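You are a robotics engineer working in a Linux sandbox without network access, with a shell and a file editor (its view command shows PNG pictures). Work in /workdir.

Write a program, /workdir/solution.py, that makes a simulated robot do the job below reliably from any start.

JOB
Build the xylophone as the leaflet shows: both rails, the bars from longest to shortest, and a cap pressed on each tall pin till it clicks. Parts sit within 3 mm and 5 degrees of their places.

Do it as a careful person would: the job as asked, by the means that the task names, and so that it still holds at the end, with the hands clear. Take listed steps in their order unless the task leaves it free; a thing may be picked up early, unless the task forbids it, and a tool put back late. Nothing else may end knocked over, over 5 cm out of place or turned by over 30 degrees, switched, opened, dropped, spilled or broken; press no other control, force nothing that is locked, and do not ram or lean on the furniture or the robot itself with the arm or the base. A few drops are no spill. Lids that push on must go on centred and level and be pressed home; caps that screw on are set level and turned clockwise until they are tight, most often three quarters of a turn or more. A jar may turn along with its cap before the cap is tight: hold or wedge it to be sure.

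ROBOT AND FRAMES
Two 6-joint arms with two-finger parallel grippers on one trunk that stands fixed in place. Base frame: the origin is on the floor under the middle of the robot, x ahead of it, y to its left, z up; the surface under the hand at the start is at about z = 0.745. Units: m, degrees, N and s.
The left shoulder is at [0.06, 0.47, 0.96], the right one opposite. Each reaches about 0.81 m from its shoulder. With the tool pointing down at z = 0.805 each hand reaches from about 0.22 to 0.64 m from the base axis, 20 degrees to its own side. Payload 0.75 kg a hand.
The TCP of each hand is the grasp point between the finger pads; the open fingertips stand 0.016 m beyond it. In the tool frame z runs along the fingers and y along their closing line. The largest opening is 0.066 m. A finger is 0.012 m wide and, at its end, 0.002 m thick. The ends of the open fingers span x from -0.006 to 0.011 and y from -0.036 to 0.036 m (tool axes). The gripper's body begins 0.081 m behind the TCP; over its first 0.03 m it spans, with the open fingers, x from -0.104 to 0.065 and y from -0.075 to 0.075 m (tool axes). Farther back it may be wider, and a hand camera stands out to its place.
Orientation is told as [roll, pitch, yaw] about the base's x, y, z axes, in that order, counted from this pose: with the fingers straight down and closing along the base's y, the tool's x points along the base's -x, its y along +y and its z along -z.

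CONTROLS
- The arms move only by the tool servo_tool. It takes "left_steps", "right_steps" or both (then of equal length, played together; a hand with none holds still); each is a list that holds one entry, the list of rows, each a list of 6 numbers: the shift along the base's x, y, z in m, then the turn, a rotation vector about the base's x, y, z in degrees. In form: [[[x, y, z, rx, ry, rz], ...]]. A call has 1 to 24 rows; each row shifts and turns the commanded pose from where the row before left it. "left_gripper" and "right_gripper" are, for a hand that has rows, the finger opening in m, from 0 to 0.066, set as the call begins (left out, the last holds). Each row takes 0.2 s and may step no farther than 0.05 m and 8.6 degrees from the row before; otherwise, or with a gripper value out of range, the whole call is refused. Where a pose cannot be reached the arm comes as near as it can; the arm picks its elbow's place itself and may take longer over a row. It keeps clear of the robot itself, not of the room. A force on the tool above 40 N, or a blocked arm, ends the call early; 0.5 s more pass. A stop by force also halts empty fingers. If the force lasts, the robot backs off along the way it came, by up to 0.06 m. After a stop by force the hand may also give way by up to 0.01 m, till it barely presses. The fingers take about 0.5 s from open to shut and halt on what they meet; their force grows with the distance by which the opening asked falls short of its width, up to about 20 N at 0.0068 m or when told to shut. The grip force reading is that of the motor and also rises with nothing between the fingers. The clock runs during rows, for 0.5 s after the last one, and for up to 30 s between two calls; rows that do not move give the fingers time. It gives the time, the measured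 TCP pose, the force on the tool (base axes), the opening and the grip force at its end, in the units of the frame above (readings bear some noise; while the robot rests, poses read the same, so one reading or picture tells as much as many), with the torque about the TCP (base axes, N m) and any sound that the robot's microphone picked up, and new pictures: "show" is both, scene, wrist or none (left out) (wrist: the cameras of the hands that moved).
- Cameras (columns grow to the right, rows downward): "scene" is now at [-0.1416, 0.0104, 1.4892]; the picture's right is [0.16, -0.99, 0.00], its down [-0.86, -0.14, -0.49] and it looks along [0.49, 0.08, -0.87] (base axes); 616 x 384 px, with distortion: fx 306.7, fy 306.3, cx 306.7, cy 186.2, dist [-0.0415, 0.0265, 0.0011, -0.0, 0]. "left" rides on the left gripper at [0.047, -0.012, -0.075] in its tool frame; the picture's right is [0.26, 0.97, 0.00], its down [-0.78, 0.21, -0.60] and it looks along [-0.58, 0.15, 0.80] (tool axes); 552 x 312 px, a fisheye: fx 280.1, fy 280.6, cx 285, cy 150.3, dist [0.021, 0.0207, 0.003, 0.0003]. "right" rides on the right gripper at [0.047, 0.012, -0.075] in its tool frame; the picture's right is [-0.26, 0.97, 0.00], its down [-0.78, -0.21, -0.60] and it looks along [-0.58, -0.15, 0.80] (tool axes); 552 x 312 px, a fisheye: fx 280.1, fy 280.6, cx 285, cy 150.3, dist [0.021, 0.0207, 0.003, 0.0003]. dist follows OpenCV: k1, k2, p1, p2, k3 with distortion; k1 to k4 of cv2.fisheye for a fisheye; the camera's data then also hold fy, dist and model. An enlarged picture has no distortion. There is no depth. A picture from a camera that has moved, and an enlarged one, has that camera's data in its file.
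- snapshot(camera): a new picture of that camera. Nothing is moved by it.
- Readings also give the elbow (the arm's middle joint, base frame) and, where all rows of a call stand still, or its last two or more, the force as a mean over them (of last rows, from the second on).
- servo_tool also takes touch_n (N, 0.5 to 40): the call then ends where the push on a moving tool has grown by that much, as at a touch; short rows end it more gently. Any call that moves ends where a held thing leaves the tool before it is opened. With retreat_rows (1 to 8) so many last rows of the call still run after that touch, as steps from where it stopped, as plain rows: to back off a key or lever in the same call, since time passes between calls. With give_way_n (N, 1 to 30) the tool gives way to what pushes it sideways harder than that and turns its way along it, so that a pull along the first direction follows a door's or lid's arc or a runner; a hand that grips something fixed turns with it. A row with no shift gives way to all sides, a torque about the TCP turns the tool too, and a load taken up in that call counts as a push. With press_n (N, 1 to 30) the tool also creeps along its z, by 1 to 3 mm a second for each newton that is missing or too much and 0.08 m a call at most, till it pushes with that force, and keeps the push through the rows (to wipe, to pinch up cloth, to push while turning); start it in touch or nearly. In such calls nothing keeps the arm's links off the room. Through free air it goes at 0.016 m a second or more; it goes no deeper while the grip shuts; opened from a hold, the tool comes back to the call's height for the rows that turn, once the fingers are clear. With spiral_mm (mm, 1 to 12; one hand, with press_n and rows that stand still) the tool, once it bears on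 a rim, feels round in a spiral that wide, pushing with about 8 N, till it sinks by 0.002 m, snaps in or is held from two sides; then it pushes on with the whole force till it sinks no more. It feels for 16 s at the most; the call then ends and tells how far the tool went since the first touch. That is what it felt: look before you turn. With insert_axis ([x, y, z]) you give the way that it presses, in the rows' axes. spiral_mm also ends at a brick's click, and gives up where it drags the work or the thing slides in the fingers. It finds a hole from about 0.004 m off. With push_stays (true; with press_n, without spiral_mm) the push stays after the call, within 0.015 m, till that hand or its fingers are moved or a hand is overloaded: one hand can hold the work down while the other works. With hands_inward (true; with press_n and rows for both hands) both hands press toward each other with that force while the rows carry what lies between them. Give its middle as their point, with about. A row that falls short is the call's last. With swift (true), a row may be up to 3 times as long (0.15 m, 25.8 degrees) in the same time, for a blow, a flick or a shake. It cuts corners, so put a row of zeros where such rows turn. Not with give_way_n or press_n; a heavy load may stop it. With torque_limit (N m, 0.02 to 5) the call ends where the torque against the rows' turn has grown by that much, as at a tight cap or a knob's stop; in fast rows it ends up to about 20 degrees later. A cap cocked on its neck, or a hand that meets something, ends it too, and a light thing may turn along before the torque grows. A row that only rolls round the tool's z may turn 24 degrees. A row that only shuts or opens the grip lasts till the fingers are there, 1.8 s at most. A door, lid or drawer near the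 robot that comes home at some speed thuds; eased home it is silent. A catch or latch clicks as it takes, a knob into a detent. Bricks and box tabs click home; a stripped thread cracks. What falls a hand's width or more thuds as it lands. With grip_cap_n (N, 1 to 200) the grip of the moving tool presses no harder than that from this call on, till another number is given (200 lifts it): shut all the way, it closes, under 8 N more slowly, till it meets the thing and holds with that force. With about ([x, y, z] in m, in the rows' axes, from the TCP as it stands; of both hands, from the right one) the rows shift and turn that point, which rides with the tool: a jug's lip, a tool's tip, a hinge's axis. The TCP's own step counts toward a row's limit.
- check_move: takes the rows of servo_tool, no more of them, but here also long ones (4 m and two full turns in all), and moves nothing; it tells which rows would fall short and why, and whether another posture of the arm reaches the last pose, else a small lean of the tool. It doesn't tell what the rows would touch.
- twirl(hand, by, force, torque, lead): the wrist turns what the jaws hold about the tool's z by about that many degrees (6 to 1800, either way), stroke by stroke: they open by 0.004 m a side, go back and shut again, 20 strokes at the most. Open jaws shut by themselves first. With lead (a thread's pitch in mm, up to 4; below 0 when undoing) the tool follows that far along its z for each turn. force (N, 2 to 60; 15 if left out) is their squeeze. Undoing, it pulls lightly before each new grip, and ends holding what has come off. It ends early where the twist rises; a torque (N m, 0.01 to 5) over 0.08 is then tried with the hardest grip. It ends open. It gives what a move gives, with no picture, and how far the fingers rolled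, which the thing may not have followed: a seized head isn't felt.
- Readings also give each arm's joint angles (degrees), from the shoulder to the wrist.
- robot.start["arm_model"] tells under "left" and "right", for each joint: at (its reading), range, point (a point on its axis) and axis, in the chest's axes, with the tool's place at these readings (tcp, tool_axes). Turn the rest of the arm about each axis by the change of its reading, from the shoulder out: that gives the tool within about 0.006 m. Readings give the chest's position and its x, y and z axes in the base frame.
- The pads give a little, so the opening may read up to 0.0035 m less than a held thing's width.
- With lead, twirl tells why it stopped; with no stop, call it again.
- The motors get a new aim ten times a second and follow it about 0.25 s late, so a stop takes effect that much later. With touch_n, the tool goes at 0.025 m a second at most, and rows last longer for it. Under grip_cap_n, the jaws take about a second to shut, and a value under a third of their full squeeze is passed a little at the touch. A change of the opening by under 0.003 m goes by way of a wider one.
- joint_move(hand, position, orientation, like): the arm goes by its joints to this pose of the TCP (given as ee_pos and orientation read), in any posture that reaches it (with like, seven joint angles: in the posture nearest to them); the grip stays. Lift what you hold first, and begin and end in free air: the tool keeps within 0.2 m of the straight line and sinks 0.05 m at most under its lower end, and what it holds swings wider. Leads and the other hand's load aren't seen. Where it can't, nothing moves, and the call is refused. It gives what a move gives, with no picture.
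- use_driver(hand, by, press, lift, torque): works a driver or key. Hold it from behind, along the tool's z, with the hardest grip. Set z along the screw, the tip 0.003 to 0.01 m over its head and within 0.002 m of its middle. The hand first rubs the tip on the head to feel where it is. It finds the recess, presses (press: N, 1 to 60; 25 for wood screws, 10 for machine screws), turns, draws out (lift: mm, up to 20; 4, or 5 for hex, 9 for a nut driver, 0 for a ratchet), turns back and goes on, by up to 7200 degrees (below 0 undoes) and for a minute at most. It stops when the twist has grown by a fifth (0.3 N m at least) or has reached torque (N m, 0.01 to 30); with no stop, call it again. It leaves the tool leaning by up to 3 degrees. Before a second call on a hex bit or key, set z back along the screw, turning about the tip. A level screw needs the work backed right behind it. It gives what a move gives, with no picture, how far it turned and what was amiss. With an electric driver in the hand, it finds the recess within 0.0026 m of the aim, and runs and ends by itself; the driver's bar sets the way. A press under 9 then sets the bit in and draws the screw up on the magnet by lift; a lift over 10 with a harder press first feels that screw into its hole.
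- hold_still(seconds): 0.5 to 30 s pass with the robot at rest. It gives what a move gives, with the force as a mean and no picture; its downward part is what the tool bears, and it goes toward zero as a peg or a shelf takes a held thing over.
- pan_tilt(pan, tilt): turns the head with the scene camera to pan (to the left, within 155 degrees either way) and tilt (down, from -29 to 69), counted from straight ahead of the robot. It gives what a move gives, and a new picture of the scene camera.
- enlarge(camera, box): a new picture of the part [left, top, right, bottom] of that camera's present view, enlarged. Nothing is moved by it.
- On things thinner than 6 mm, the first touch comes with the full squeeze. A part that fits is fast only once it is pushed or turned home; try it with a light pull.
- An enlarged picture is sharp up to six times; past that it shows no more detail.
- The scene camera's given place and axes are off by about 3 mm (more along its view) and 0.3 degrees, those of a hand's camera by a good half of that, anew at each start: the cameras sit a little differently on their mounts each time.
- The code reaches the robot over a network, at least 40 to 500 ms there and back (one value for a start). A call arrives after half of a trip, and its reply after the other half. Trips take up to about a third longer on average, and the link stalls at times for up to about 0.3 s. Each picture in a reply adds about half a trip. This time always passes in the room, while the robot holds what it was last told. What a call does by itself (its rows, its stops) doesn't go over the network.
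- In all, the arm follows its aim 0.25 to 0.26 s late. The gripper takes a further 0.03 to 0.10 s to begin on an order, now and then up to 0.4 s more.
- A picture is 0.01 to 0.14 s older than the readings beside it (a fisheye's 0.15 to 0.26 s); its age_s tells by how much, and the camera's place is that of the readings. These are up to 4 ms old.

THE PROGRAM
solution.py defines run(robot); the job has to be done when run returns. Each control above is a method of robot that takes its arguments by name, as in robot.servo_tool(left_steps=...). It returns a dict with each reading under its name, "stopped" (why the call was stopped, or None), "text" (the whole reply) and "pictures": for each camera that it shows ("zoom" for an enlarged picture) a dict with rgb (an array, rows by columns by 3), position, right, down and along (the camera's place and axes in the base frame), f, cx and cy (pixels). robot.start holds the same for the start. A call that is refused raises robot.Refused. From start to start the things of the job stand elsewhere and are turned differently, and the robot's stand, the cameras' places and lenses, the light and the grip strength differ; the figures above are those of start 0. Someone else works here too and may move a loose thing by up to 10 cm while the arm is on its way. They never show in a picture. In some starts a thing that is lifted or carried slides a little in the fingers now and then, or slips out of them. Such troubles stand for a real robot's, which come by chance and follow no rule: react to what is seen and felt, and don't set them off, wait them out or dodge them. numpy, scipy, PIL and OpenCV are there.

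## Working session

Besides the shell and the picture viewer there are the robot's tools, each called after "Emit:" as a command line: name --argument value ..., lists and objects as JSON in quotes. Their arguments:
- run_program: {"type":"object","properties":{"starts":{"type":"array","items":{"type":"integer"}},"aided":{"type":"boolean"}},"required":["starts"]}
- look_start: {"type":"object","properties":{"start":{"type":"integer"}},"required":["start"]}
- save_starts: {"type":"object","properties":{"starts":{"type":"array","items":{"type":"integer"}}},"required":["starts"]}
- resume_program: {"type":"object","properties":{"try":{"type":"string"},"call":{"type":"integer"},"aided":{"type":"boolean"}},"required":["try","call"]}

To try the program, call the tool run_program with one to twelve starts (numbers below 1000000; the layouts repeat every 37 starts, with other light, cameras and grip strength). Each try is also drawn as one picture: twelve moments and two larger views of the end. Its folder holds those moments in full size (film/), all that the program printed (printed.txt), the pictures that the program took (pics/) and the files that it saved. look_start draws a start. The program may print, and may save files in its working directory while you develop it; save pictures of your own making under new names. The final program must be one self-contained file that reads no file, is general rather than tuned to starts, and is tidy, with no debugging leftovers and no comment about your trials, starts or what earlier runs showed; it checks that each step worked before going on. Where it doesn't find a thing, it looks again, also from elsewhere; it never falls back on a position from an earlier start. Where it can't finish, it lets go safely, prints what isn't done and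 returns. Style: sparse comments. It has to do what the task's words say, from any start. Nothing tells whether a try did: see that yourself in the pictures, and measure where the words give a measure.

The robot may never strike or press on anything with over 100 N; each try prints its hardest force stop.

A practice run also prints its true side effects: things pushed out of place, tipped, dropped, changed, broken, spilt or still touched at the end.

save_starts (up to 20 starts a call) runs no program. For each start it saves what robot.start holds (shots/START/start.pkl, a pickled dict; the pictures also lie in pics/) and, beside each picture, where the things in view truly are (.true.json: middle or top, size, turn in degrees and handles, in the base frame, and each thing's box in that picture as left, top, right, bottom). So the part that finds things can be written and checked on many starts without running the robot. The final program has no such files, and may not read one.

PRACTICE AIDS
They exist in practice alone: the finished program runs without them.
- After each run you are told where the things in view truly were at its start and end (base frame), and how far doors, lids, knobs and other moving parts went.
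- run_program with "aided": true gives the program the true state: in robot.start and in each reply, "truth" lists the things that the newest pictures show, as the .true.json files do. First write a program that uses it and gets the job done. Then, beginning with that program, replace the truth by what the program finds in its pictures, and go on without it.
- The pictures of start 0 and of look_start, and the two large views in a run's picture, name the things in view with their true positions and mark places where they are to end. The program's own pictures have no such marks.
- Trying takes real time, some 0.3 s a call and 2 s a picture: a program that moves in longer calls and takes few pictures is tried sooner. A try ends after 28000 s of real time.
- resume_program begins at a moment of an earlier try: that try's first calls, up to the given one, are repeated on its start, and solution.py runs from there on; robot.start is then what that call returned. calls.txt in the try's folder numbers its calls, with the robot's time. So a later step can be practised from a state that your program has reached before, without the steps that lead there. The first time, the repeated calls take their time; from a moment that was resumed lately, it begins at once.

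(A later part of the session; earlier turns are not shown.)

```bash
cd /workdir; cat src/a_geom.py src/b_parts.py src/d_arm.py
```

```text
"""Builds the xylophone kit: two rails, eight bars and eight caps."""
from itertools import product

import numpy as np
import cv2
from scipy.optimize import linear_sum_assignment, linprog
from scipy.spatial.transform import Rotation

DEG = np.pi / 180
MM = 1e-3
EX, EY, EZ = np.eye(3)


class Trouble(Exception):
    """A step did not work."""


# ---------------------------------------------------------------- poses

def unit(v):
    return np.asarray(v, float) / (np.linalg.norm(v) + 1e-12)


def rot(w):
    return cv2.Rodrigues(np.asarray(w, float))[0]


def rotvec(R):
    return cv2.Rodrigues(np.ascontiguousarray(R, float))[0].ravel()


def swing(a, b):
    """The least turn that takes the direction a to b."""
    axis = np.cross(a, b)
    if np.linalg.norm(axis) < 1e-6:
        axis = np.cross(a, EX if abs(a[0]) < 0.9 else EY)
    return rot(unit(axis) * np.arctan2(np.linalg.norm(np.cross(a, b)), a @ b))


def pose(p=(0, 0, 0), R=None):
    T = np.eye(4)
    T[:3, 3] = p
    if R is not None:
        T[:3, :3] = R
    return T


def inv(T):
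    return pose(-T[:3, :3].T @ T[:3, 3], T[:3, :3].T)


def apply(T, P):
    return np.asarray(P, float) @ T[:3, :3].T + T[:3, 3]


def spread(poses, P):
    """The points P under each of a stack of poses."""
    return P @ np.swapaxes(poses[:, :3, :3], 1, 2) + poses[:, None, :3, 3]


def nudge(T, d):
    """T shifted by d[:3] and turned by d[3:], both in its own axes."""
    return T @ pose(d[:3], rot(d[3:]))


def offset(A, B):
    D = inv(A) @ B
    return np.r_[D[:3, 3], rotvec(D[:3, :3])]


def shifted(T, d):
    return pose(d) @ T


def turned(T, w, about):
    R = rot(w)
    return pose(about - R @ about, R) @ T


def flat(p, yaw):
    return pose(p, rot(EZ * yaw))


def spans(mm, degrees):
    return np.r_[np.broadcast_to(mm, 3) * MM, np.broadcast_to(degrees, 3) * DEG]


def heading(v):
    return np.arctan2(v[1], v[0])


def wrap(a):
    return (a + np.pi) % (2 * np.pi) - np.pi


# ---------------------------------------------------------------- the kit

TABLE, MAT = 0.745, 0.756
PITCH = 42.05 * MM
PIN_U = (np.arange(8) - 3.5) * PITCH
HOLE_U = 3 * PITCH
RAIL_L, RAIL_W, RAIL_H = 331.6 * MM, 18 * MM, 18 * MM
PAD_TOP = 20 * MM
WOODS = ("maple", "walnut")
PIN_TOP = {"maple": 31 * MM, "walnut": 40 * MM}
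BASE_H, DOWEL_TOP = 18 * MM, 32 * MM
BAR_L = (176 - 7.4 * np.arange(8)) * MM
BAR_W, BAR_H = 26 * MM, 12 * MM
BAR_HOLE = 0.277 * BAR_L
CAP_R, CAP_H = 7 * MM, 13.5 * MM
SLANT = np.arctan2(BAR_HOLE[0] - BAR_HOLE[7], 7 * 42 * MM)


def ring(x, y, z, r, n=16):
    a = np.arange(n) * 2 * np.pi / n
    return np.c_[x + r * np.cos(a), y + r * np.sin(a), np.full(n, z)]


def block(x, y, z0, z1, lx, ly, cuts=2):
    return np.array([[x + a * lx, y + b * ly, z] for a in np.linspace(-0.5, 0.5, cuts)
                     for b in (-0.5, 0.5) for z in (z0, z1)])


def peg(x, y, z0, z1, r, dome):
    return np.vstack([ring(x, y, z0, r), ring(x, y, z1 - dome, r),
                      ring(x, y, z1 - 0.3 * dome, r - 0.3 * dome), ring(x, y, z1, max(r - dome, 0.1 * r))])


def moved(T, shapes):
    return [(kind, apply(T, V)) for kind, V in shapes]


def rail_place(name):
    """A rail's pose on the base (base axes: x to the far side, y to the wide end)."""
    side = 1 if name == "maple" else -1
    return flat([side * BAR_HOLE.mean(), 0, BASE_H], np.pi / 2 - side * SLANT)


def bar_place(i):
    return pose([0, (3.5 - i) * 42 * MM, BASE_H + PAD_TOP])


def cap_place(i):
    return pose(apply(rail_place("walnut"), [PIN_U[7 - i], 0, PAD_TOP + BAR_H]))


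def pin_tip():
    return peg(0, 0, 0, PIN_TOP["walnut"] - PAD_TOP - BAR_H - 0.7 * MM, 2.2 * MM, 1.2 * MM)


def dowel(name, end):
    return apply(rail_place(name), [end * HOLE_U, 0, 0])


def base_outline():
    corners = [(sx * w, sy * 168.8 * MM) for sx in (-1, 1) for sy, w in ((1, 61.9 * MM), (-1, 44.1 * MM))]
    rim = cv2.convexHull(np.vstack([ring(x, y, 0, 10.7 * MM, 32)[:, :2] for x, y in corners]).astype(np.float32))[:, 0]
    mids = [a + (b - a) * t for a, b in zip(rim, np.roll(rim, 1, 0)) if np.linalg.norm(a - b) > 0.05
            for t in np.linspace(0.1, 0.9, 9)]
    rim = np.vstack([rim, mids])
    return np.vstack([np.c_[rim, np.full(len(rim), z)] for z in (1.2 * MM, BASE_H - 0.2 * MM)])


def base_shapes(bare=WOODS):
    pegs = [("dowel", peg(*dowel(n, e), DOWEL_TOP, 4.1 * MM, 1.8 * MM)) for n in bare for e in (-1, 1)]
    return [("wood", base_outline())] + pegs


def felt_shapes(size):
    t = np.linspace(-0.5, 0.5, 31)[:, None]
    sides = [np.c_[t, 0 * t + e] for e in (-0.5, 0.5)] + [np.c_[0 * t + e, t] for e in (-0.5, 0.5)]
    return [("felt", np.pad(np.vstack(sides) * size, ((0, 0), (0, 1))))]


def rail_shapes(name):
    out = [(name, block(0, 0, 0, RAIL_H, RAIL_L, RAIL_W, 12))]
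    out += [("hole", ring(e * HOLE_U, 0, RAIL_H, 4.5 * MM)) for e in (-1, 1)]
    out += [("green", block(u, 0, RAIL_H, PAD_TOP - 0.4 * MM, 21.8 * MM, 13.5 * MM)) for u in PIN_U]
    return out + [("brass", peg(u, 0, PAD_TOP, PIN_TOP[name] - 0.7 * MM, 2.2 * MM, 1.2 * MM)) for u in PIN_U]


def bar_shapes(i):
    holes = [("hole", ring(e * BAR_HOLE[i], 0, z, 3.5 * MM)[::way]) for e in (-1, 1) for z, way in ((BAR_H - 0.2 * MM, 1), (0, -1))]
    return [("red", block(0, 0, 0, BAR_H - 0.25 * MM, BAR_L[i] - 0.4 * MM, BAR_W - 0.5 * MM, 8))] + holes


def cap_shapes():
    profile = np.array([(0, 6.85), (0.4, 7.05), (7.8, 7.05), (10.3, 6.8), (12, 5.6), (13.1, 4.3), (13.5, 2.5)]) * MM
    return [("black", np.vstack([ring(0, 0, z, r, 24) for z, r in profile]))]


# ---------------------------------------------------------------- the arms

BEND = np.arctan2(0.06, 0.3)
UPPER, FORE, HAND = np.hypot(0.06, 0.3), 0.3, 0.1997
LOW = np.array([-100, -60, 17, -160, 12, -174.5]) * DEG
HIGH = np.array([100, 70.3, 160, 160, 124, 174.5]) * DEG
SPARE = np.array([2, 0.8, 4, 3, 4, 2]) * DEG
BAND = np.array([0.25, 0.68, 0.38, 0.12, 0.15, 0.32]) * DEG
STIFF = np.array([100, 265, 227, 35, 40, 15.0])
PAD = np.array([3.7, 0, 11]) * MM
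LENSES = {"wide": [30, 0, 522, 250], "middle": [90, 20, 462, 200], "close": [170, 50, 382, 170]}


def chain(q):
    """Joint axes, points on them and the tool pose, all from the shoulder."""
    A = rot(EZ * q[0]) @ rot(EY * (q[1] + BEND))
    B = A @ rot(EY * (q[2] - BEND))
    C = B @ rot(EZ * q[3])
    R = C @ rot(EY * q[4]) @ rot(EZ * q[5])
    elbow = UPPER * A[:, 2]
    wrist = elbow + FORE * B[:, 2]
    return (np.array([EZ, A[:, 1], A[:, 1], B[:, 2], C[:, 1], R[:, 2]]),
            np.array([0 * EZ, 0 * EZ, elbow, wrist, wrist, wrist]), pose(wrist + HAND * R[:, 2], R))


def forward(q):
    return chain(q)[2]


def inverse(T):
    """Joint angles for a tool pose from the shoulder, or for a stack of them."""
    w = T[..., :3, 3] - HAND * T[..., :3, 2]
    x, y, z = np.moveaxis(w, -1, 0)
    e = np.arccos(np.clip(((w * w).sum(-1) - UPPER ** 2 - FORE ** 2) / (2 * UPPER * FORE), -1, 1))
    bearing = np.arctan2(y, x)
    slope = np.arctan2(np.hypot(x, y), z) - np.arctan2(FORE * np.sin(e), UPPER + FORE * np.cos(e))
    c, s, cb, sb = np.cos(slope + e), np.sin(slope + e), np.cos(bearing), np.sin(bearing)
    M = np.stack([cb * c, sb * c, -s, -sb, cb, 0 * c, cb * s, sb * s, c], -1).reshape(w.shape + (3,)) @ T[..., :3, :3]
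    return np.stack([bearing, slope - BEND, e + BEND, np.arctan2(M[..., 1, 2], M[..., 0, 2]),
                     np.arccos(np.clip(M[..., 2, 2], -1, 1)), np.arctan2(M[..., 2, 1], -M[..., 2, 0])], -1)


def lead_pose(q, lead):
    """The pose to command so that the soft joints come to rest at q."""
    axes, points, T = chain(q)
    upper, fore = points[2] / UPPER, axes[3]
    links = [0 * EZ, 0.9 * upper + 0.5 * fore + 0.1 * axes[5], 0.65 * fore + 0.2 * axes[5],
             0.7 * axes[5], 0.3 * axes[5], 0 * EZ]
    return forward(q + lead + (axes * np.cross(links, EZ)).sum(1) * DEG)


def finger_shapes(gap):
    blade = [(x, y, 15.8) for x in (-1.2, 8.5) for y in (-0.1, 2)]
    blade += [(21.7, 5.1, -45.4), (21.7, 26.3, -45.4), (-25.8, 6.7, -52.4), (-25.8, 22, -52.4)]
    knuckle = [(17.7 + 10.4 * np.cos(a), y, -50.8 + 10.4 * np.sin(a)) for a in np.arange(16) * np.pi / 8 for y in (5.3, 25)]
    root = [(x, y, z) for x, z in ((25, -58), (10, -43), (-25, -52), (8, -80), (-25, -80)) for y in (6, 26)]
    return [("black", (np.array(V) * MM + EY * gap / 2) * [1, side, 1]) for V in (blade, knuckle, root) for side in (1, -1)]


def finger_points(gap):
    t = np.array([0, 0.05, 0.1, 0.15, 0.2, 0.27, 0.35, 0.45, 0.6, 0.8, 1])[:, None, None]
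    out = []
    for _, V in finger_shapes(gap)[:2]:
        tip, root = V[[2, 3, 0, 1]], V[4:]
        tip, root = (np.vstack([W, (W[:2] + W[2:]) / 2]) for W in (tip, root))
        out.append((tip + t * (root - tip)).reshape(-1, 3))
    return np.vstack(out)


def lattice(*spans):
    axes = [np.linspace(a, b, int((b - a) / 14) + 2) for a, b in spans]
    return np.stack(np.meshgrid(*axes), -1).reshape(-1, 3) * MM


BODY = np.vstack([lattice((-24, 24), (-75, 75), (-95, -81)), lattice((28, 64), (-22, 22), (-92, -74)),
                  lattice((-102, -62), (-22, 22), (-108, -96)), lattice((-110, -100), (-22, 22), (-130, -114)),
                  lattice((-45, 35), (-40, 40), (-150, -140)), lattice((-35, 35), (-45, 45), (-215, -205))])


class Arm:
    """One arm. Poses are true ones: the readings are corrected by what its camera has seen."""

    def __init__(self, robot, name):
        self.robot, self.name = robot, name
        self.side = 1 if name == "left" else -1
        start = robot.start
        self.shoulder = np.array(start["chest position"]) + start["arm_model"][name]["point"][1]
        self.error = np.zeros(9)
        self.doubt = np.diag(np.r_[[1.3 * DEG] * 6, [4 * MM] * 3] ** 2)
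        self.lead = np.zeros(6)
        self.read(start)
        self.eye = inv(self.tool()) @ View(start["pictures"][name]).told
        self.swung = self.clicked = False
        self.refusals, self.mishaps = 0, []
        self.part = self.held = self.width = self.gain = None

    def read(self, reply):
        R = Rotation.from_euler("xyz", reply[self.name + "_orientation"], degrees=True).as_matrix() * [-1, 1, -1]
        self.q = inverse(pose(reply[self.name + "_ee_pos"] - self.shoulder, R))
        self.gap = reply[self.name + "_grip_width"]
        self.force = np.array(reply[self.name + "_wrist_force"])

    def tool(self, q=None):
        return pose(self.shoulder + self.error[6:]) @ forward((self.q if q is None else q) + self.error[:6])

    def joints(self, T):
        return inverse(shifted(T, -self.shoulder - self.error[6:])) - self.error[:6]

    def send(self, rows, **options):
        """Plays rows; False if they ended early or fell short."""
        reply = self.robot.servo_tool(**{self.name + "_steps": [[[float(v) for v in row] for row in rows]]}, **options)
        self.read(reply)
        heard = str(reply.get("heard"))
        self.clicked = (self.clicked or "snap" in heard or "click" in heard) and "pop" not in heard
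        self.lead = self.lead * 0 if reply["stopped"] else np.clip(self.lead, -BAND, BAND)
        if reply["stopped"] or reply.get("heard") or "out of reach" in reply["text"]: say("   !!", str(reply["stopped"])[18:80], reply.get("heard"), [l[50:150] for l in reply["text"].splitlines() if "out of reach" in l])  #DBG
        if self.part and self.gap < self.width - max(0.0035, 0.3 * self.width):
            self.part.T = self.part = None
            raise Trouble("the part slipped out of the fingers")
        return not reply["stopped"] and "out of reach" not in reply["text"]

    def drive(self, waypoints, gap=None, loaded=False, load=0.0):
        """Plays joint waypoints, each joint led by its friction and by load. Loaded: something may hold the hand back."""
        waypoints = [np.clip(q, LOW, HIGH) for q in waypoints]
        options = {} if gap is None else {self.name + "_gripper": float(gap)}
        while waypoints:
            start, turn, lead, rows = self.q, self.q, self.lead, []
            last = lead_pose(start, lead)
            while waypoints and len(rows) < 20:
                q = waypoints.pop(0)
                going = np.abs(q - turn) > 0.025 * DEG
                lead = np.where(going, BAND * np.sign(q - turn), np.clip(lead, -BAND, BAND))
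                turn = np.where(going, q, turn)
                T = lead_pose(q, lead + load)
                row = np.r_[T[:3, 3] - last[:3, 3], rotvec(T[:3, :3] @ last[:3, :3].T) / DEG]
                n = int(max(np.linalg.norm(row[:3]) / 0.049, np.linalg.norm(row[3:]) / 8.5)) + 1
                rows, last = rows + [row / n] * n, T
            self.swung = np.abs(rows[-1] / [MM, MM, MM, 0.3, 0.3, 0.3]).max() > 8
            if not self.send(rows[:24], **options) or len(rows) > 24:
                return False
            lag = lead + load + q - self.q
            went = (np.abs(self.q - start) > 0.2 * DEG) & (np.abs(q - start) > 0.2 * DEG)
            self.lead = lag if loaded else np.clip(np.where(went, lead, lag), -BAND, BAND)
            trace("drive", self, lag, loaded)  #DBG
        return True

    def line(self, T, step=0.015, **options):
        here = self.tool()
        w = rotvec(T[:3, :3] @ here[:3, :3].T)
        n = int(max(np.linalg.norm(T[:3, 3] - here[:3, 3]) / step, np.linalg.norm(w) / (4 * DEG))) + 1
        path = [pose(here[:3, 3] + t * (T[:3, 3] - here[:3, 3]), rot(t * w) @ here[:3, :3]) for t in np.arange(1, n + 1) / n]
        return self.drive([self.joints(P) for P in path], **options)

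    def bearing(self, force):
        """The lead of the joints that makes the fingertips push down with that force."""
        axes, points, T = chain(self.q)
        return np.cross(axes, apply(T, PAD) - points) @ (-force * EZ) / STIFF

    def feel(self, reach):
        """Presses down lightly and feels round for a hole, up to reach (mm)."""
        self.send([np.zeros(6)] * 2, press_n=6, spiral_mm=reach, insert_axis=[0, 0, -1])
        trace("feel", self, self.lead, True)  #DBG

    def miss(self, T, marks):
        """How far the marks (points in the tool's axes) are from where they would be at T."""
        return np.linalg.norm((apply(self.tool(), marks) - apply(T, marks)) * [1, 1, 0.5], axis=-1).max()

    def settle(self, T, marks=PAD, within=0.6 * MM, tries=5):
        for _ in range(tries):
            if self.miss(T, marks) < within or self.force[2] > 15:
                break
            self.line(T)
        return self.miss(T, marks)

    def grip(self, gap, force=0):
        self.drive([self.q] * 3, gap=gap, loaded=force > 0, load=self.bearing(force))

    def picture(self, lens):
        if self.swung:
            self.drive([self.q])
        view = View(self.robot.enlarge(camera=self.name, box=LENSES[lens])["pictures"]["zoom"])
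        view.q, view.T = self.q, self.tool() @ self.eye
        for _, V in finger_shapes(self.gap):
            view.paint(view.hidden, apply(inv(self.eye), V))
        view.hidden = cv2.dilate(view.hidden, np.ones((7, 7), np.uint8))
        self.gain = view.balance(self.gain)
        return view

    def find_fingers(self, view):
        """Corrects the camera's place on the hand from the fingers' outline."""
        hidden, view.hidden = view.hidden, np.zeros_like(view.hidden)
        shapes = finger_shapes(self.gap)
        fit = fit_pose(view, inv(self.eye), shapes[:2], [3 * MM] * 3 + [0.1 * DEG] * 3, (16, 10, 6, 4, 3, 2),
                       cover=[apply(inv(self.eye), V) for _, V in shapes[2:4]])
        view.hidden = hidden
        if fit.good(0.45):
            self.eye = inv(fit.C)
        return fit

    def learn(self, view, fit, T, sigma):
        """Updates the joints' errors from a thing that is known to lie at T within sigma."""
        axes, points, _ = chain(view.q + self.error[:6])
        seen = view.T @ fit.C
        levers = seen[:3, 3] - self.shoulder - points
        J = np.block([[np.cross(axes, levers).T, np.eye(3)], [axes.T, np.zeros((3, 3))]])
        J = np.kron(np.eye(2), seen[:3, :3].T) @ J
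        noise = np.linalg.inv(fit.info + np.eye(6)) + np.diag(np.square(sigma) + np.r_[[0.7 * MM] * 3, [0.25 * DEG] * 3] ** 2)
        miss = offset(seen, T)
        S = np.linalg.inv(J @ self.doubt @ J.T + noise)
        if miss @ S @ miss > 35:
            return False
        gain = self.doubt @ J.T @ S
        self.error = self.error + gain @ miss
        self.doubt = self.doubt - gain @ J @ self.doubt + np.diag(np.r_[[0.03 * DEG] * 6, [0.2 * MM] * 3] ** 2)
        view.T = self.tool(view.q) @ self.eye
        return True
```

```bash
cd /workdir; sed -n 1,330p src/h_job.py
```

```text
# ---------------------------------------------------------------- looking with a hand's camera

def held_cover(arm):
    return [apply(inv(arm.eye) @ arm.held, V) for _, V in arm.part.shapes] if arm.part else []


def orient(table, arm, view, coarse=False):
    """Corrects the arm's readings by how the known things lie in its picture."""
    F = pose(view.on_plane([view.w / 2, view.h * 0.4], MAT))
    shapes, C, cover = moved(inv(F), table.scenery(arm.part)), inv(view.T) @ F, held_cover(arm)
    if coarse:
        C = aim(view, C, shapes, 12 * DEG, np.array([0, -2.5, 2.5, -5, 5]) * DEG, cover)
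    fit = fit_pose(view, C, shapes, spans(10, 3.5), (14, 10, 7, 5, 3, 2), cover)
    e = offset(view.T @ fit.C, F) * U  #DBG
    ok = fit.good(0.5, 60) and arm.learn(view, fit, F, spans([1.2, 1.2, 0.3], [0.1, 0.1, 0.4]))
    say("orient", fit.share, fit.count, e, ok, *([arm.error[:6] / DEG, arm.error[6:] / MM] if coarse else []))  #DBG
    if coarse or not ok: draw(view, "orient", (view.T @ fit.C, shapes, cover))  #DBG
    return ok


def plain(part, fit):
    """Whether the fit shows the marks that make it that part."""
    if part.kind == "rail":
        return (fit.kinds.get("green", 0) > 0.45 and fit.good(0.45)) or fit.good(0.7)
    return fit.good(0.55, 12) and (fit.kinds.get("hole", 1) > 0.25 or fit.kinds["red"] > 0.88)


def see_held(arm, view):
    """Finds how the part sits in the fingers, also if it has slid."""
    part = arm.part
    about = apply(inv(arm.held), PAD)
    sigma = spans([2, 2, 0.4], 0.5) if part.kind == "cap" else spans([3, 1, 3], [2, 5, 2])
    fit = locate(view, gripped(arm), part.shapes, about, sigma, 3 * MM)
    if part.kind == "cap":
        say("held", fit.share, fit.count, fit.rms, fit.kinds, offset(gripped(arm) @ pose(about), fit.T @ pose(about)) * U, "gap", arm.gap / MM)  #DBG
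        if not fit.good(0.5, 12):
            fit = max(fit, locate(view, gripped(arm), part.shapes, about, 2 * sigma, 6 * MM), key=Fit.worth)
        arm.held = inv(arm.tool()) @ fit.T if fit.good(0.4, 12) else arm.held
        return
    if not plain(part, fit):
        slid = [arm.tool() @ turned(shifted(arm.held, shift), EY * tip * DEG, PAD)
                for shift in np.array([[0, 0, 0], [7, 0, 0], [-7, 0, 0], [0, 0, 5]]) * MM for tip in (0, -10, 10, -22, 22)]
        fit = max([fit] + [locate(view, T, part.shapes, about, 2 * sigma, 5 * MM) for T in slid], key=Fit.worth)
        say("  searched for the held part")  #DBG
    say("held", fit.share, fit.count, fit.rms, fit.kinds, offset(gripped(arm) @ pose(about), fit.T @ pose(about)) * U, "gap", arm.gap / MM)  #DBG
    if not plain(part, fit):
        draw(view, "held?", (fit.T, part.shapes))  #DBG
        raise Trouble(f"{part.name} is not seen in the fingers")
    arm.held = inv(arm.tool()) @ fit.T


def see_base(table, arm, view, B, slack, cover=()):
    """The base's pose near the hand, given that it is within about slack (mm) of B."""
    about = apply(inv(B), apply(arm.tool(), PAD)) * [1, 1, 0] + EZ * 0.04
    shapes, cover = table.assembly(), cover or held_cover(arm)
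    fit = locate(view, B, shapes, about, spans([slack, slack, 2.5], [0.25, 0.25, 0.3 * slack]), 1.5 * slack * MM, cover)
    if slack > 4 or not fit.good(0.66):
        others = [locate(view, shifted(B, d), shapes, about, spans([6, 6, 3], [0.25, 0.25, 2]), 7 * MM, cover) for d in ring(0, 0, 0, 0.009, 6)]
        best = max(others, key=Fit.worth)
        say("  base others", fit.worth(), best.worth())  #DBG
        fit = best if best.worth() > fit.worth() + 0.05 else fit
    say("base", fit.share, fit.count, fit.rms, fit.kinds, offset(B @ pose(about), fit.T @ pose(about)) * U)  #DBG
    draw(view, "base", (fit.T, shapes, cover), *([(gripped(arm), arm.part.shapes)] if arm.part else []))  #DBG
    if not fit.good(0.45, 25):
        raise Trouble("the base is not where it was")
    return fit.T


def dark_lump(view, middle):
    """The pixel in the middle of the cap-sized dark patch that lies nearest to that point."""
    uv, k = view.project(middle), 4
    radius = CAP_R * view.f / np.linalg.norm(middle - view.T[:3, 3]) / k
    lum = cv2.resize(tints(view.img)[2], None, fx=1 / k, fy=1 / k, interpolation=cv2.INTER_AREA)
    free = cv2.resize((view.hidden == 0).astype(np.float32), lum.shape[::-1], interpolation=cv2.INTER_AREA)
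    r = np.linalg.norm(np.indices((2 * int(2 * radius) + 1,) * 2) - int(2 * radius), axis=0) / radius
    means = []
    for zone in (r < 0.95, (r > 1.15) & (r < 1.5)):
        kernel = (zone / zone.sum()).astype(np.float32)
        share = cv2.filter2D(free, -1, kernel)
        means.append(np.where(share > 0.5, cv2.filter2D(lum * free, -1, kernel) / (share + 1e-6), np.nan))
    far = np.linalg.norm(np.moveaxis(np.indices(lum.shape), 0, -1)[..., ::-1] - uv / k, axis=2) / radius
    score = np.nan_to_num(means[1] - means[0]) * ramp(far, 7, 1)
    return (np.array(np.unravel_index(score.argmax(), score.shape))[::-1] + 0.5) * k - 0.5


def see_cap(view, cap, T, ground):
    """Fits a cap near T, upright, on its side or upside down, and sets it on the ground there."""
    half = EZ * CAP_H / 2
    middle, fits = view.on_plane(dark_lump(view, apply(T, half)), apply(T, half)[2]), []
    for centre in np.vstack([middle, apply(T, half), middle + ring(0, 0, 0, 4.5 * MM, 6)]):
        for tilt, yaw in [(0, 0), (180, 0)] + [(90, yaw) for yaw in range(0, 360, 30)]:
            R = rot(EZ * yaw * DEG) @ rot(EY * tilt * DEG)
            fit = locate(view, pose(centre - R @ half, R), cap.shapes, half, spans(8, [12 if tilt == 90 else 0.1, 0.1, 0.1]), 2.5 * MM)
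            if tilt != 90:
                face = [view.project(apply(fit.T, half) + half + ring(0, 0, 0, r * MM))[None] for r in (1, 4.5)]
                hole, rim = (np.median(tints(view.sample(view.img, uv))[2]) for uv in face)
                fit.doubt = float((rim - hole > 0.45) != (tilt == 180))
            fits.append(fit)
            if tilt != 90 and fit.worth() > 0.85:
                break
        fit = max(fits, key=Fit.worth)
        if fit.worth() > 0.7:
            break
    seen = apply(fit.T, half)
    places = [view.on_plane(view.project(seen), level + CAP_H / 2) for level in LEVELS]
    place = min(places, key=lambda p: abs(p[2] - seen[2]) + 0.007 * (abs(ground.height(p, 0.004) + CAP_H / 2 - p[2]) > 0.003))
    if abs(place[2] - seen[2]) < 9 * MM:
        fit.T = shifted(fit.T, place - seen)
    say("  cap", np.sort([f.worth() * 100 for f in fits])[::-1][:4], "tilt", np.arccos(fit.T[2, 2].clip(-1, 1)) / DEG, "level", (place[2] - CAP_H / 2) / MM, (seen[2] - place[2]) / MM)  #DBG
    fit.T = pose(fit.T[:3, 3], swing(T[:3, 2], fit.T[:3, 2]) @ T[:3, :3])
    return fit


def see_wood(view, part, T, head):
    """Fits a rail or bar near T; failing that, also rolled, and higher or lower along the head camera's line of sight."""
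    middle = EZ * min(part.size[2], RAIL_H) / 2
    fit = locate(view, T, part.shapes, middle, spans([6, 5, 4], [4, 2, 4]), 5 * MM)
    sight = (head - T[:3, 3]) / (head - T[:3, 3])[2]
    rounds = (product([0], (0, -8, 8), (0, -20, 20, -40, 40)), product((-11, 0, 12, 24), (-5, 5), (0, -30, 30, -60, 60, 90)))
    for tries, enough in zip(rounds, (0.8 + (part.tilt() > 5 * DEG), 0.8 if part.sure else 0.96)):
        if not (fit.good(enough) and plain(part, fit)):
            starts = [shifted(nudge(T @ pose(middle), [along * MM, 0, 0, roll * DEG, 0, 0]) @ pose(-middle), up * MM * sight) for up, along, roll in tries]
            fit = max([fit] + [locate(view, start, part.shapes, middle, spans([8, 8, 4], [12, 4, 6]), 8 * MM) for start in starts], key=Fit.worth)
    if part.kind == "bar" and fit.T[2, 2] < -0.3:
        fit.T = fit.T @ pose(2 * middle, rot(EX * np.pi))
    return fit


def see_loose(table, arm, part, T):
    """The pose of a loose part that should lie at T under the hand."""
    view = arm.picture("wide")
    orient(table, arm, view)
    for other in table.loose():
        about = np.clip(apply(inv(other.T), apply(arm.tool(), PAD)), other.body.min(0), other.body.max(0))
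        if other is not part and other.kind != "cap" and np.linalg.norm((apply(other.T, about) - apply(arm.tool(), PAD))[:2]) < 0.06:
            fit = locate(view, other.T, other.shapes, about, spans([4, 4, 1], [2, 0.5, 1.5]), 7 * MM)
            say("  near", other.name, fit.share, fit.count, offset(other.T, fit.T) * U)  #DBG
            other.T = fit.T if fit.good(0.7, 40) else other.T
    if part.kind == "cap":
        close = arm.picture("close")
        view = close if close.inside(close.project(part.middle()), 90) else view
        keep("cap", view, T, arm)  #DBG
        fit = see_cap(view, part, T, table.ground(part))
    else:
        for bar in table.bars:
            if bar is not part and bar.T is not None:
                view.paint(view.backdrop, apply(inv(view.T) @ bar.T, bar.body))
        fit = see_wood(view, part, T, table.head)
    say("sight", part.name, fit.share, fit.count, fit.rms, fit.kinds, offset(T, fit.T) * U)  #DBG
    draw(view, "sight " + part.name, (fit.T, part.shapes))  #DBG
    if not plain(part, fit):
        if part.kind == "cap" and not part.looks:
            table.ghosts.append(part.middle())
        part.T = None
        raise Trouble(f"{part.name} is not where it was")
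    return fit.T


# ---------------------------------------------------------------- setting a part on its pins

class Seating:
    """Threads a held part onto its pins, the first of its holes before the second."""

    def __init__(self, table, move):
        self.table, self.arm, self.part, self.seat = table, move.arm, move.part, move.seat
        self.base = table.base.T
        if self.part.kind == "rail":
            self.holes = np.outer([1, -1], EX) * HOLE_U * np.sign(apply(inv(self.arm.held), PAD)[0])
            self.rises = np.array([1, 1]) * (DOWEL_TOP - BASE_H)
        elif self.part.kind == "bar":
            self.holes = np.outer([-1, 1], EX) * BAR_HOLE[table.bars.index(self.part)] * np.sign(self.seat[0, 0])
            self.rises = np.array([PIN_TOP["walnut"], PIN_TOP["maple"]]) - PAD_TOP
        else:
            self.holes, self.rises = np.zeros((1, 3)), np.array([PIN_TOP["walnut"] - PAD_TOP - BAR_H])

    def place(self):
        return self.base @ self.seat

    def stance(self, first, second=None):
        """The tool's pose with the holes at these heights over their seats."""
        tip = 0 if second is None else (first - second) / (self.holes[1, 0] - self.holes[0, 0])
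        return self.place() @ turned(pose(EZ * first), EY * tip, self.holes[0] + EZ * first) @ inv(self.arm.held)

    def misses(self):
        """Where each hole is from its seat."""
        return apply(inv(self.place()) @ gripped(self.arm), self.holes) - self.holes

    def look(self, slack):
        view = self.arm.picture("wide")
        if self.part.kind != "cap":
            see_held(self.arm, view)
        self.base = see_base(self.table, self.arm, view, self.base, slack)
        say("  misses", self.misses().ravel() / MM)  #DBG

    def hover(self, height, within):
        arm = self.arm
        e = arm.settle(self.stance(height), apply(arm.held, self.holes[:1]), within, tries=3)
        say("  hover", e / MM, self.misses().ravel() / MM)  #DBG

    def threaded(self):
        """Which holes are over their pins."""
        misses = self.misses()
        return (misses[:, 2] < self.rises - 3 * MM) & (np.linalg.norm(misses[:, :2], axis=1) < 5 * MM)

    def thread(self):
        """Lowers the first hole over its pin; where it hangs on the tip, stirs it there, then lets the robot feel for the hole."""
        arm, top = self.arm, self.rises[0]
        arm.line(self.stance(top - 7 * MM), step=2 * MM, loaded=True)
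        say("  thread", self.misses().ravel() / MM)  #DBG
        if self.threaded()[0]:
            return None if self.part.kind == "cap" else self.look(2)
        T = self.stance(top - MM)
        stir = np.vstack([np.zeros((2, 3)), ring(0, 0, 0, 1.1 * MM, 6), ring(0, 0, 0, 2 * MM, 9), np.zeros((2, 3))])
        arm.drive([arm.joints(shifted(T, d)) for d in stir], loaded=True, load=arm.bearing(3.5))
        say("  stir", self.misses().ravel() / MM, arm.force)  #DBG
        *aside, height = self.misses()[0]
        if height > top - 3 * MM and np.hypot(*aside) < 4 * MM:
            arm.feel(3.5 if self.part.kind == "cap" else 5)
            say("  felt", self.misses().ravel() / MM, arm.force)  #DBG
        self.look(5)

    def sway(self, reach):
        """Swings the second hole to and fro about the first while tipping it down."""
        arm, high = self.arm, self.misses()[:, 2]
        pivot, length = apply(self.place(), self.holes[0]), 2 * abs(self.holes[0, 0])
        swings = np.interp(np.arange(14), [0, 3, 9, 12], [0, 1, -1, 0]) if reach else np.zeros(5)
        ends = np.array([3 * MM, self.rises[1] - (11 if reach else 7) * MM])
        heights = np.linspace(high - 2 * MM, np.minimum(ends, high), len(swings))
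        path = [turned(self.stance(*h), EZ * t * reach / length, pivot) for t, h in zip(swings, heights)]
        arm.drive([arm.joints(P) for P in path], loaded=True)
        say("  sway", reach / MM, self.misses().ravel() / MM)  #DBG

    def back_off(self):
        for loaded in (True, False, False, False):
            if loaded or self.misses()[:, 2].min() < self.rises[0] + 2 * MM:
                self.arm.line(self.stance(self.rises[0] + 8 * MM), step=4 * MM, loaded=loaded)
        self.arm.drive([self.arm.q])

    def lower(self):
        """With the first hole threaded, gets the second onto its pin and the part down."""
        reaches, pushes = [2.5 * MM, 4 * MM, 5.5 * MM], 0
        while self.threaded()[0] and self.misses()[:, 2].max() > 3 * MM and pushes < 2:
            if self.threaded()[1]:
                self.arm.line(self.stance(-pushes * 2 * MM), step=2.5 * MM, loaded=True)
                pushes += 1
            elif self.misses()[1, 2] > self.rises[1] + 1.5 * MM and len(reaches) == 3:
                self.sway(0)
                reaches.append(reaches[-1])
            elif reaches:
                self.sway(reaches.pop(0))
            else:
                break
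            self.look(2)
        return np.all(self.misses()[:, 2] < self.rises - 5 * MM)

    def two_holes(self):
        for _ in range(4):
            self.hover(self.rises[0] + 6 * MM, 1.5 * MM)
            self.look(2)
            self.hover(self.rises[0] + 4 * MM, 0.9 * MM)
            self.thread()
            if self.lower():
                return
            self.back_off()
        for bar in self.table.loose():
            bar.T = None if bar.kind == "bar" and bar is not self.part else bar.T
        raise Trouble(f"{self.part.name} does not go onto its pins")

    def check(self):
        """Looks at a rail or bar after it has been let go; it counts as fitted if it lies in its seat."""
        arm, part = self.arm, self.part
        view = arm.picture("wide")
        self.base = see_base(self.table, arm, view, self.base, 2, [apply(inv(view.T) @ self.place(), part.shapes[0][1])])
        starts = [self.stance(*heights) @ arm.held for heights in ([0], self.rises[:1] * 0.7, [0, self.rises[1]], [self.rises[0], 0])]
        fit = max((locate(view, T, part.shapes, self.holes[0], spans(3, 3), 4 * MM) for T in starts), key=Fit.worth)
        off = np.abs(apply(inv(self.place()) @ fit.T, self.holes) - self.holes)
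        say("check", fit.share, fit.count, fit.kinds, off.ravel() / MM)  #DBG
        draw(view, "check", (fit.T, part.shapes))  #DBG
        if not (plain(part, fit) or fit.good(0.4, 100)):
            part.T = None
            raise Trouble(f"{part.name} is not seen in its seat")
        part.T = fit.T
        if off.max() < 5 * MM:
            near = inv(self.base) @ fit.T
            part.on = flat([*near[:2, 3], self.seat[2, 3]], heading(near[:3, 0])) if part.kind == "bar" else self.seat

    def beside(self):
        """The tool's pose from which its camera sees the pin past the cap."""
        T = self.stance(self.rises[0] + 5 * MM)
        return shifted(T, 0.014 * unit(T[:3, 0] * [1, 1, 0]))

    def see_pin(self):
        arm, view = self.arm, self.arm.picture("close")
        see_held(arm, view)
        R = (inv(self.base) @ gripped(arm))[:3, :3]
        self.seat = pose(self.seat[:3, 3], swing(R[:, 2], EZ) @ R)
        fit = locate(view, self.place(), [("brass", pin_tip())], 0.005 * EZ, spans([2, 2, 0.1], 0.1), 2 * MM, held_cover(arm))
        say("  pin", fit.share, fit.count, fit.rms, offset(self.place(), fit.T) * U)  #DBG
        draw(view, "pin", (fit.T, [("brass", pin_tip())]), (gripped(arm), self.part.shapes))  #DBG
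        keep("pin", view, self.place(), arm)  #DBG
        if fit.good(0.5, 8):
            self.base = shifted(self.base, fit.T[:3, 3] - self.place()[:3, 3])

    def press(self):
        """Pushes harder and harder till the cap clicks."""
        arm = self.arm
        for force in (10, 14, 18, 22, 26):
            if not arm.clicked:
                arm.drive([arm.joints(self.stance(0))] * 2, loaded=True, load=arm.bearing(force))
                say("  press", force, self.misses().ravel() / MM, arm.force)  #DBG
        if not arm.clicked:
            draw(arm.picture("close"), "no click", (gripped(arm), self.part.shapes))  #DBG
            self.back_off()
            raise Trouble("a cap does not click home")

    def push_home(self):
        """Presses a cap that was found standing on its pin."""
        T = gripped(self.arm)
        self.seat = pose(self.seat[:3, 3], (inv(self.base) @ T)[:3, :3])
        self.base = shifted(self.base, (T - self.place())[:3, 3] * [1, 1, 0])
        self.press()

    def one_hole(self):
        arm, rise = self.arm, self.rises[0]
        for _ in range(4):
            self.see_pin()
            self.hover(rise + 4 * MM, 0.9 * MM)
            self.hover(rise + 3 * MM, 0.7 * MM)
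```

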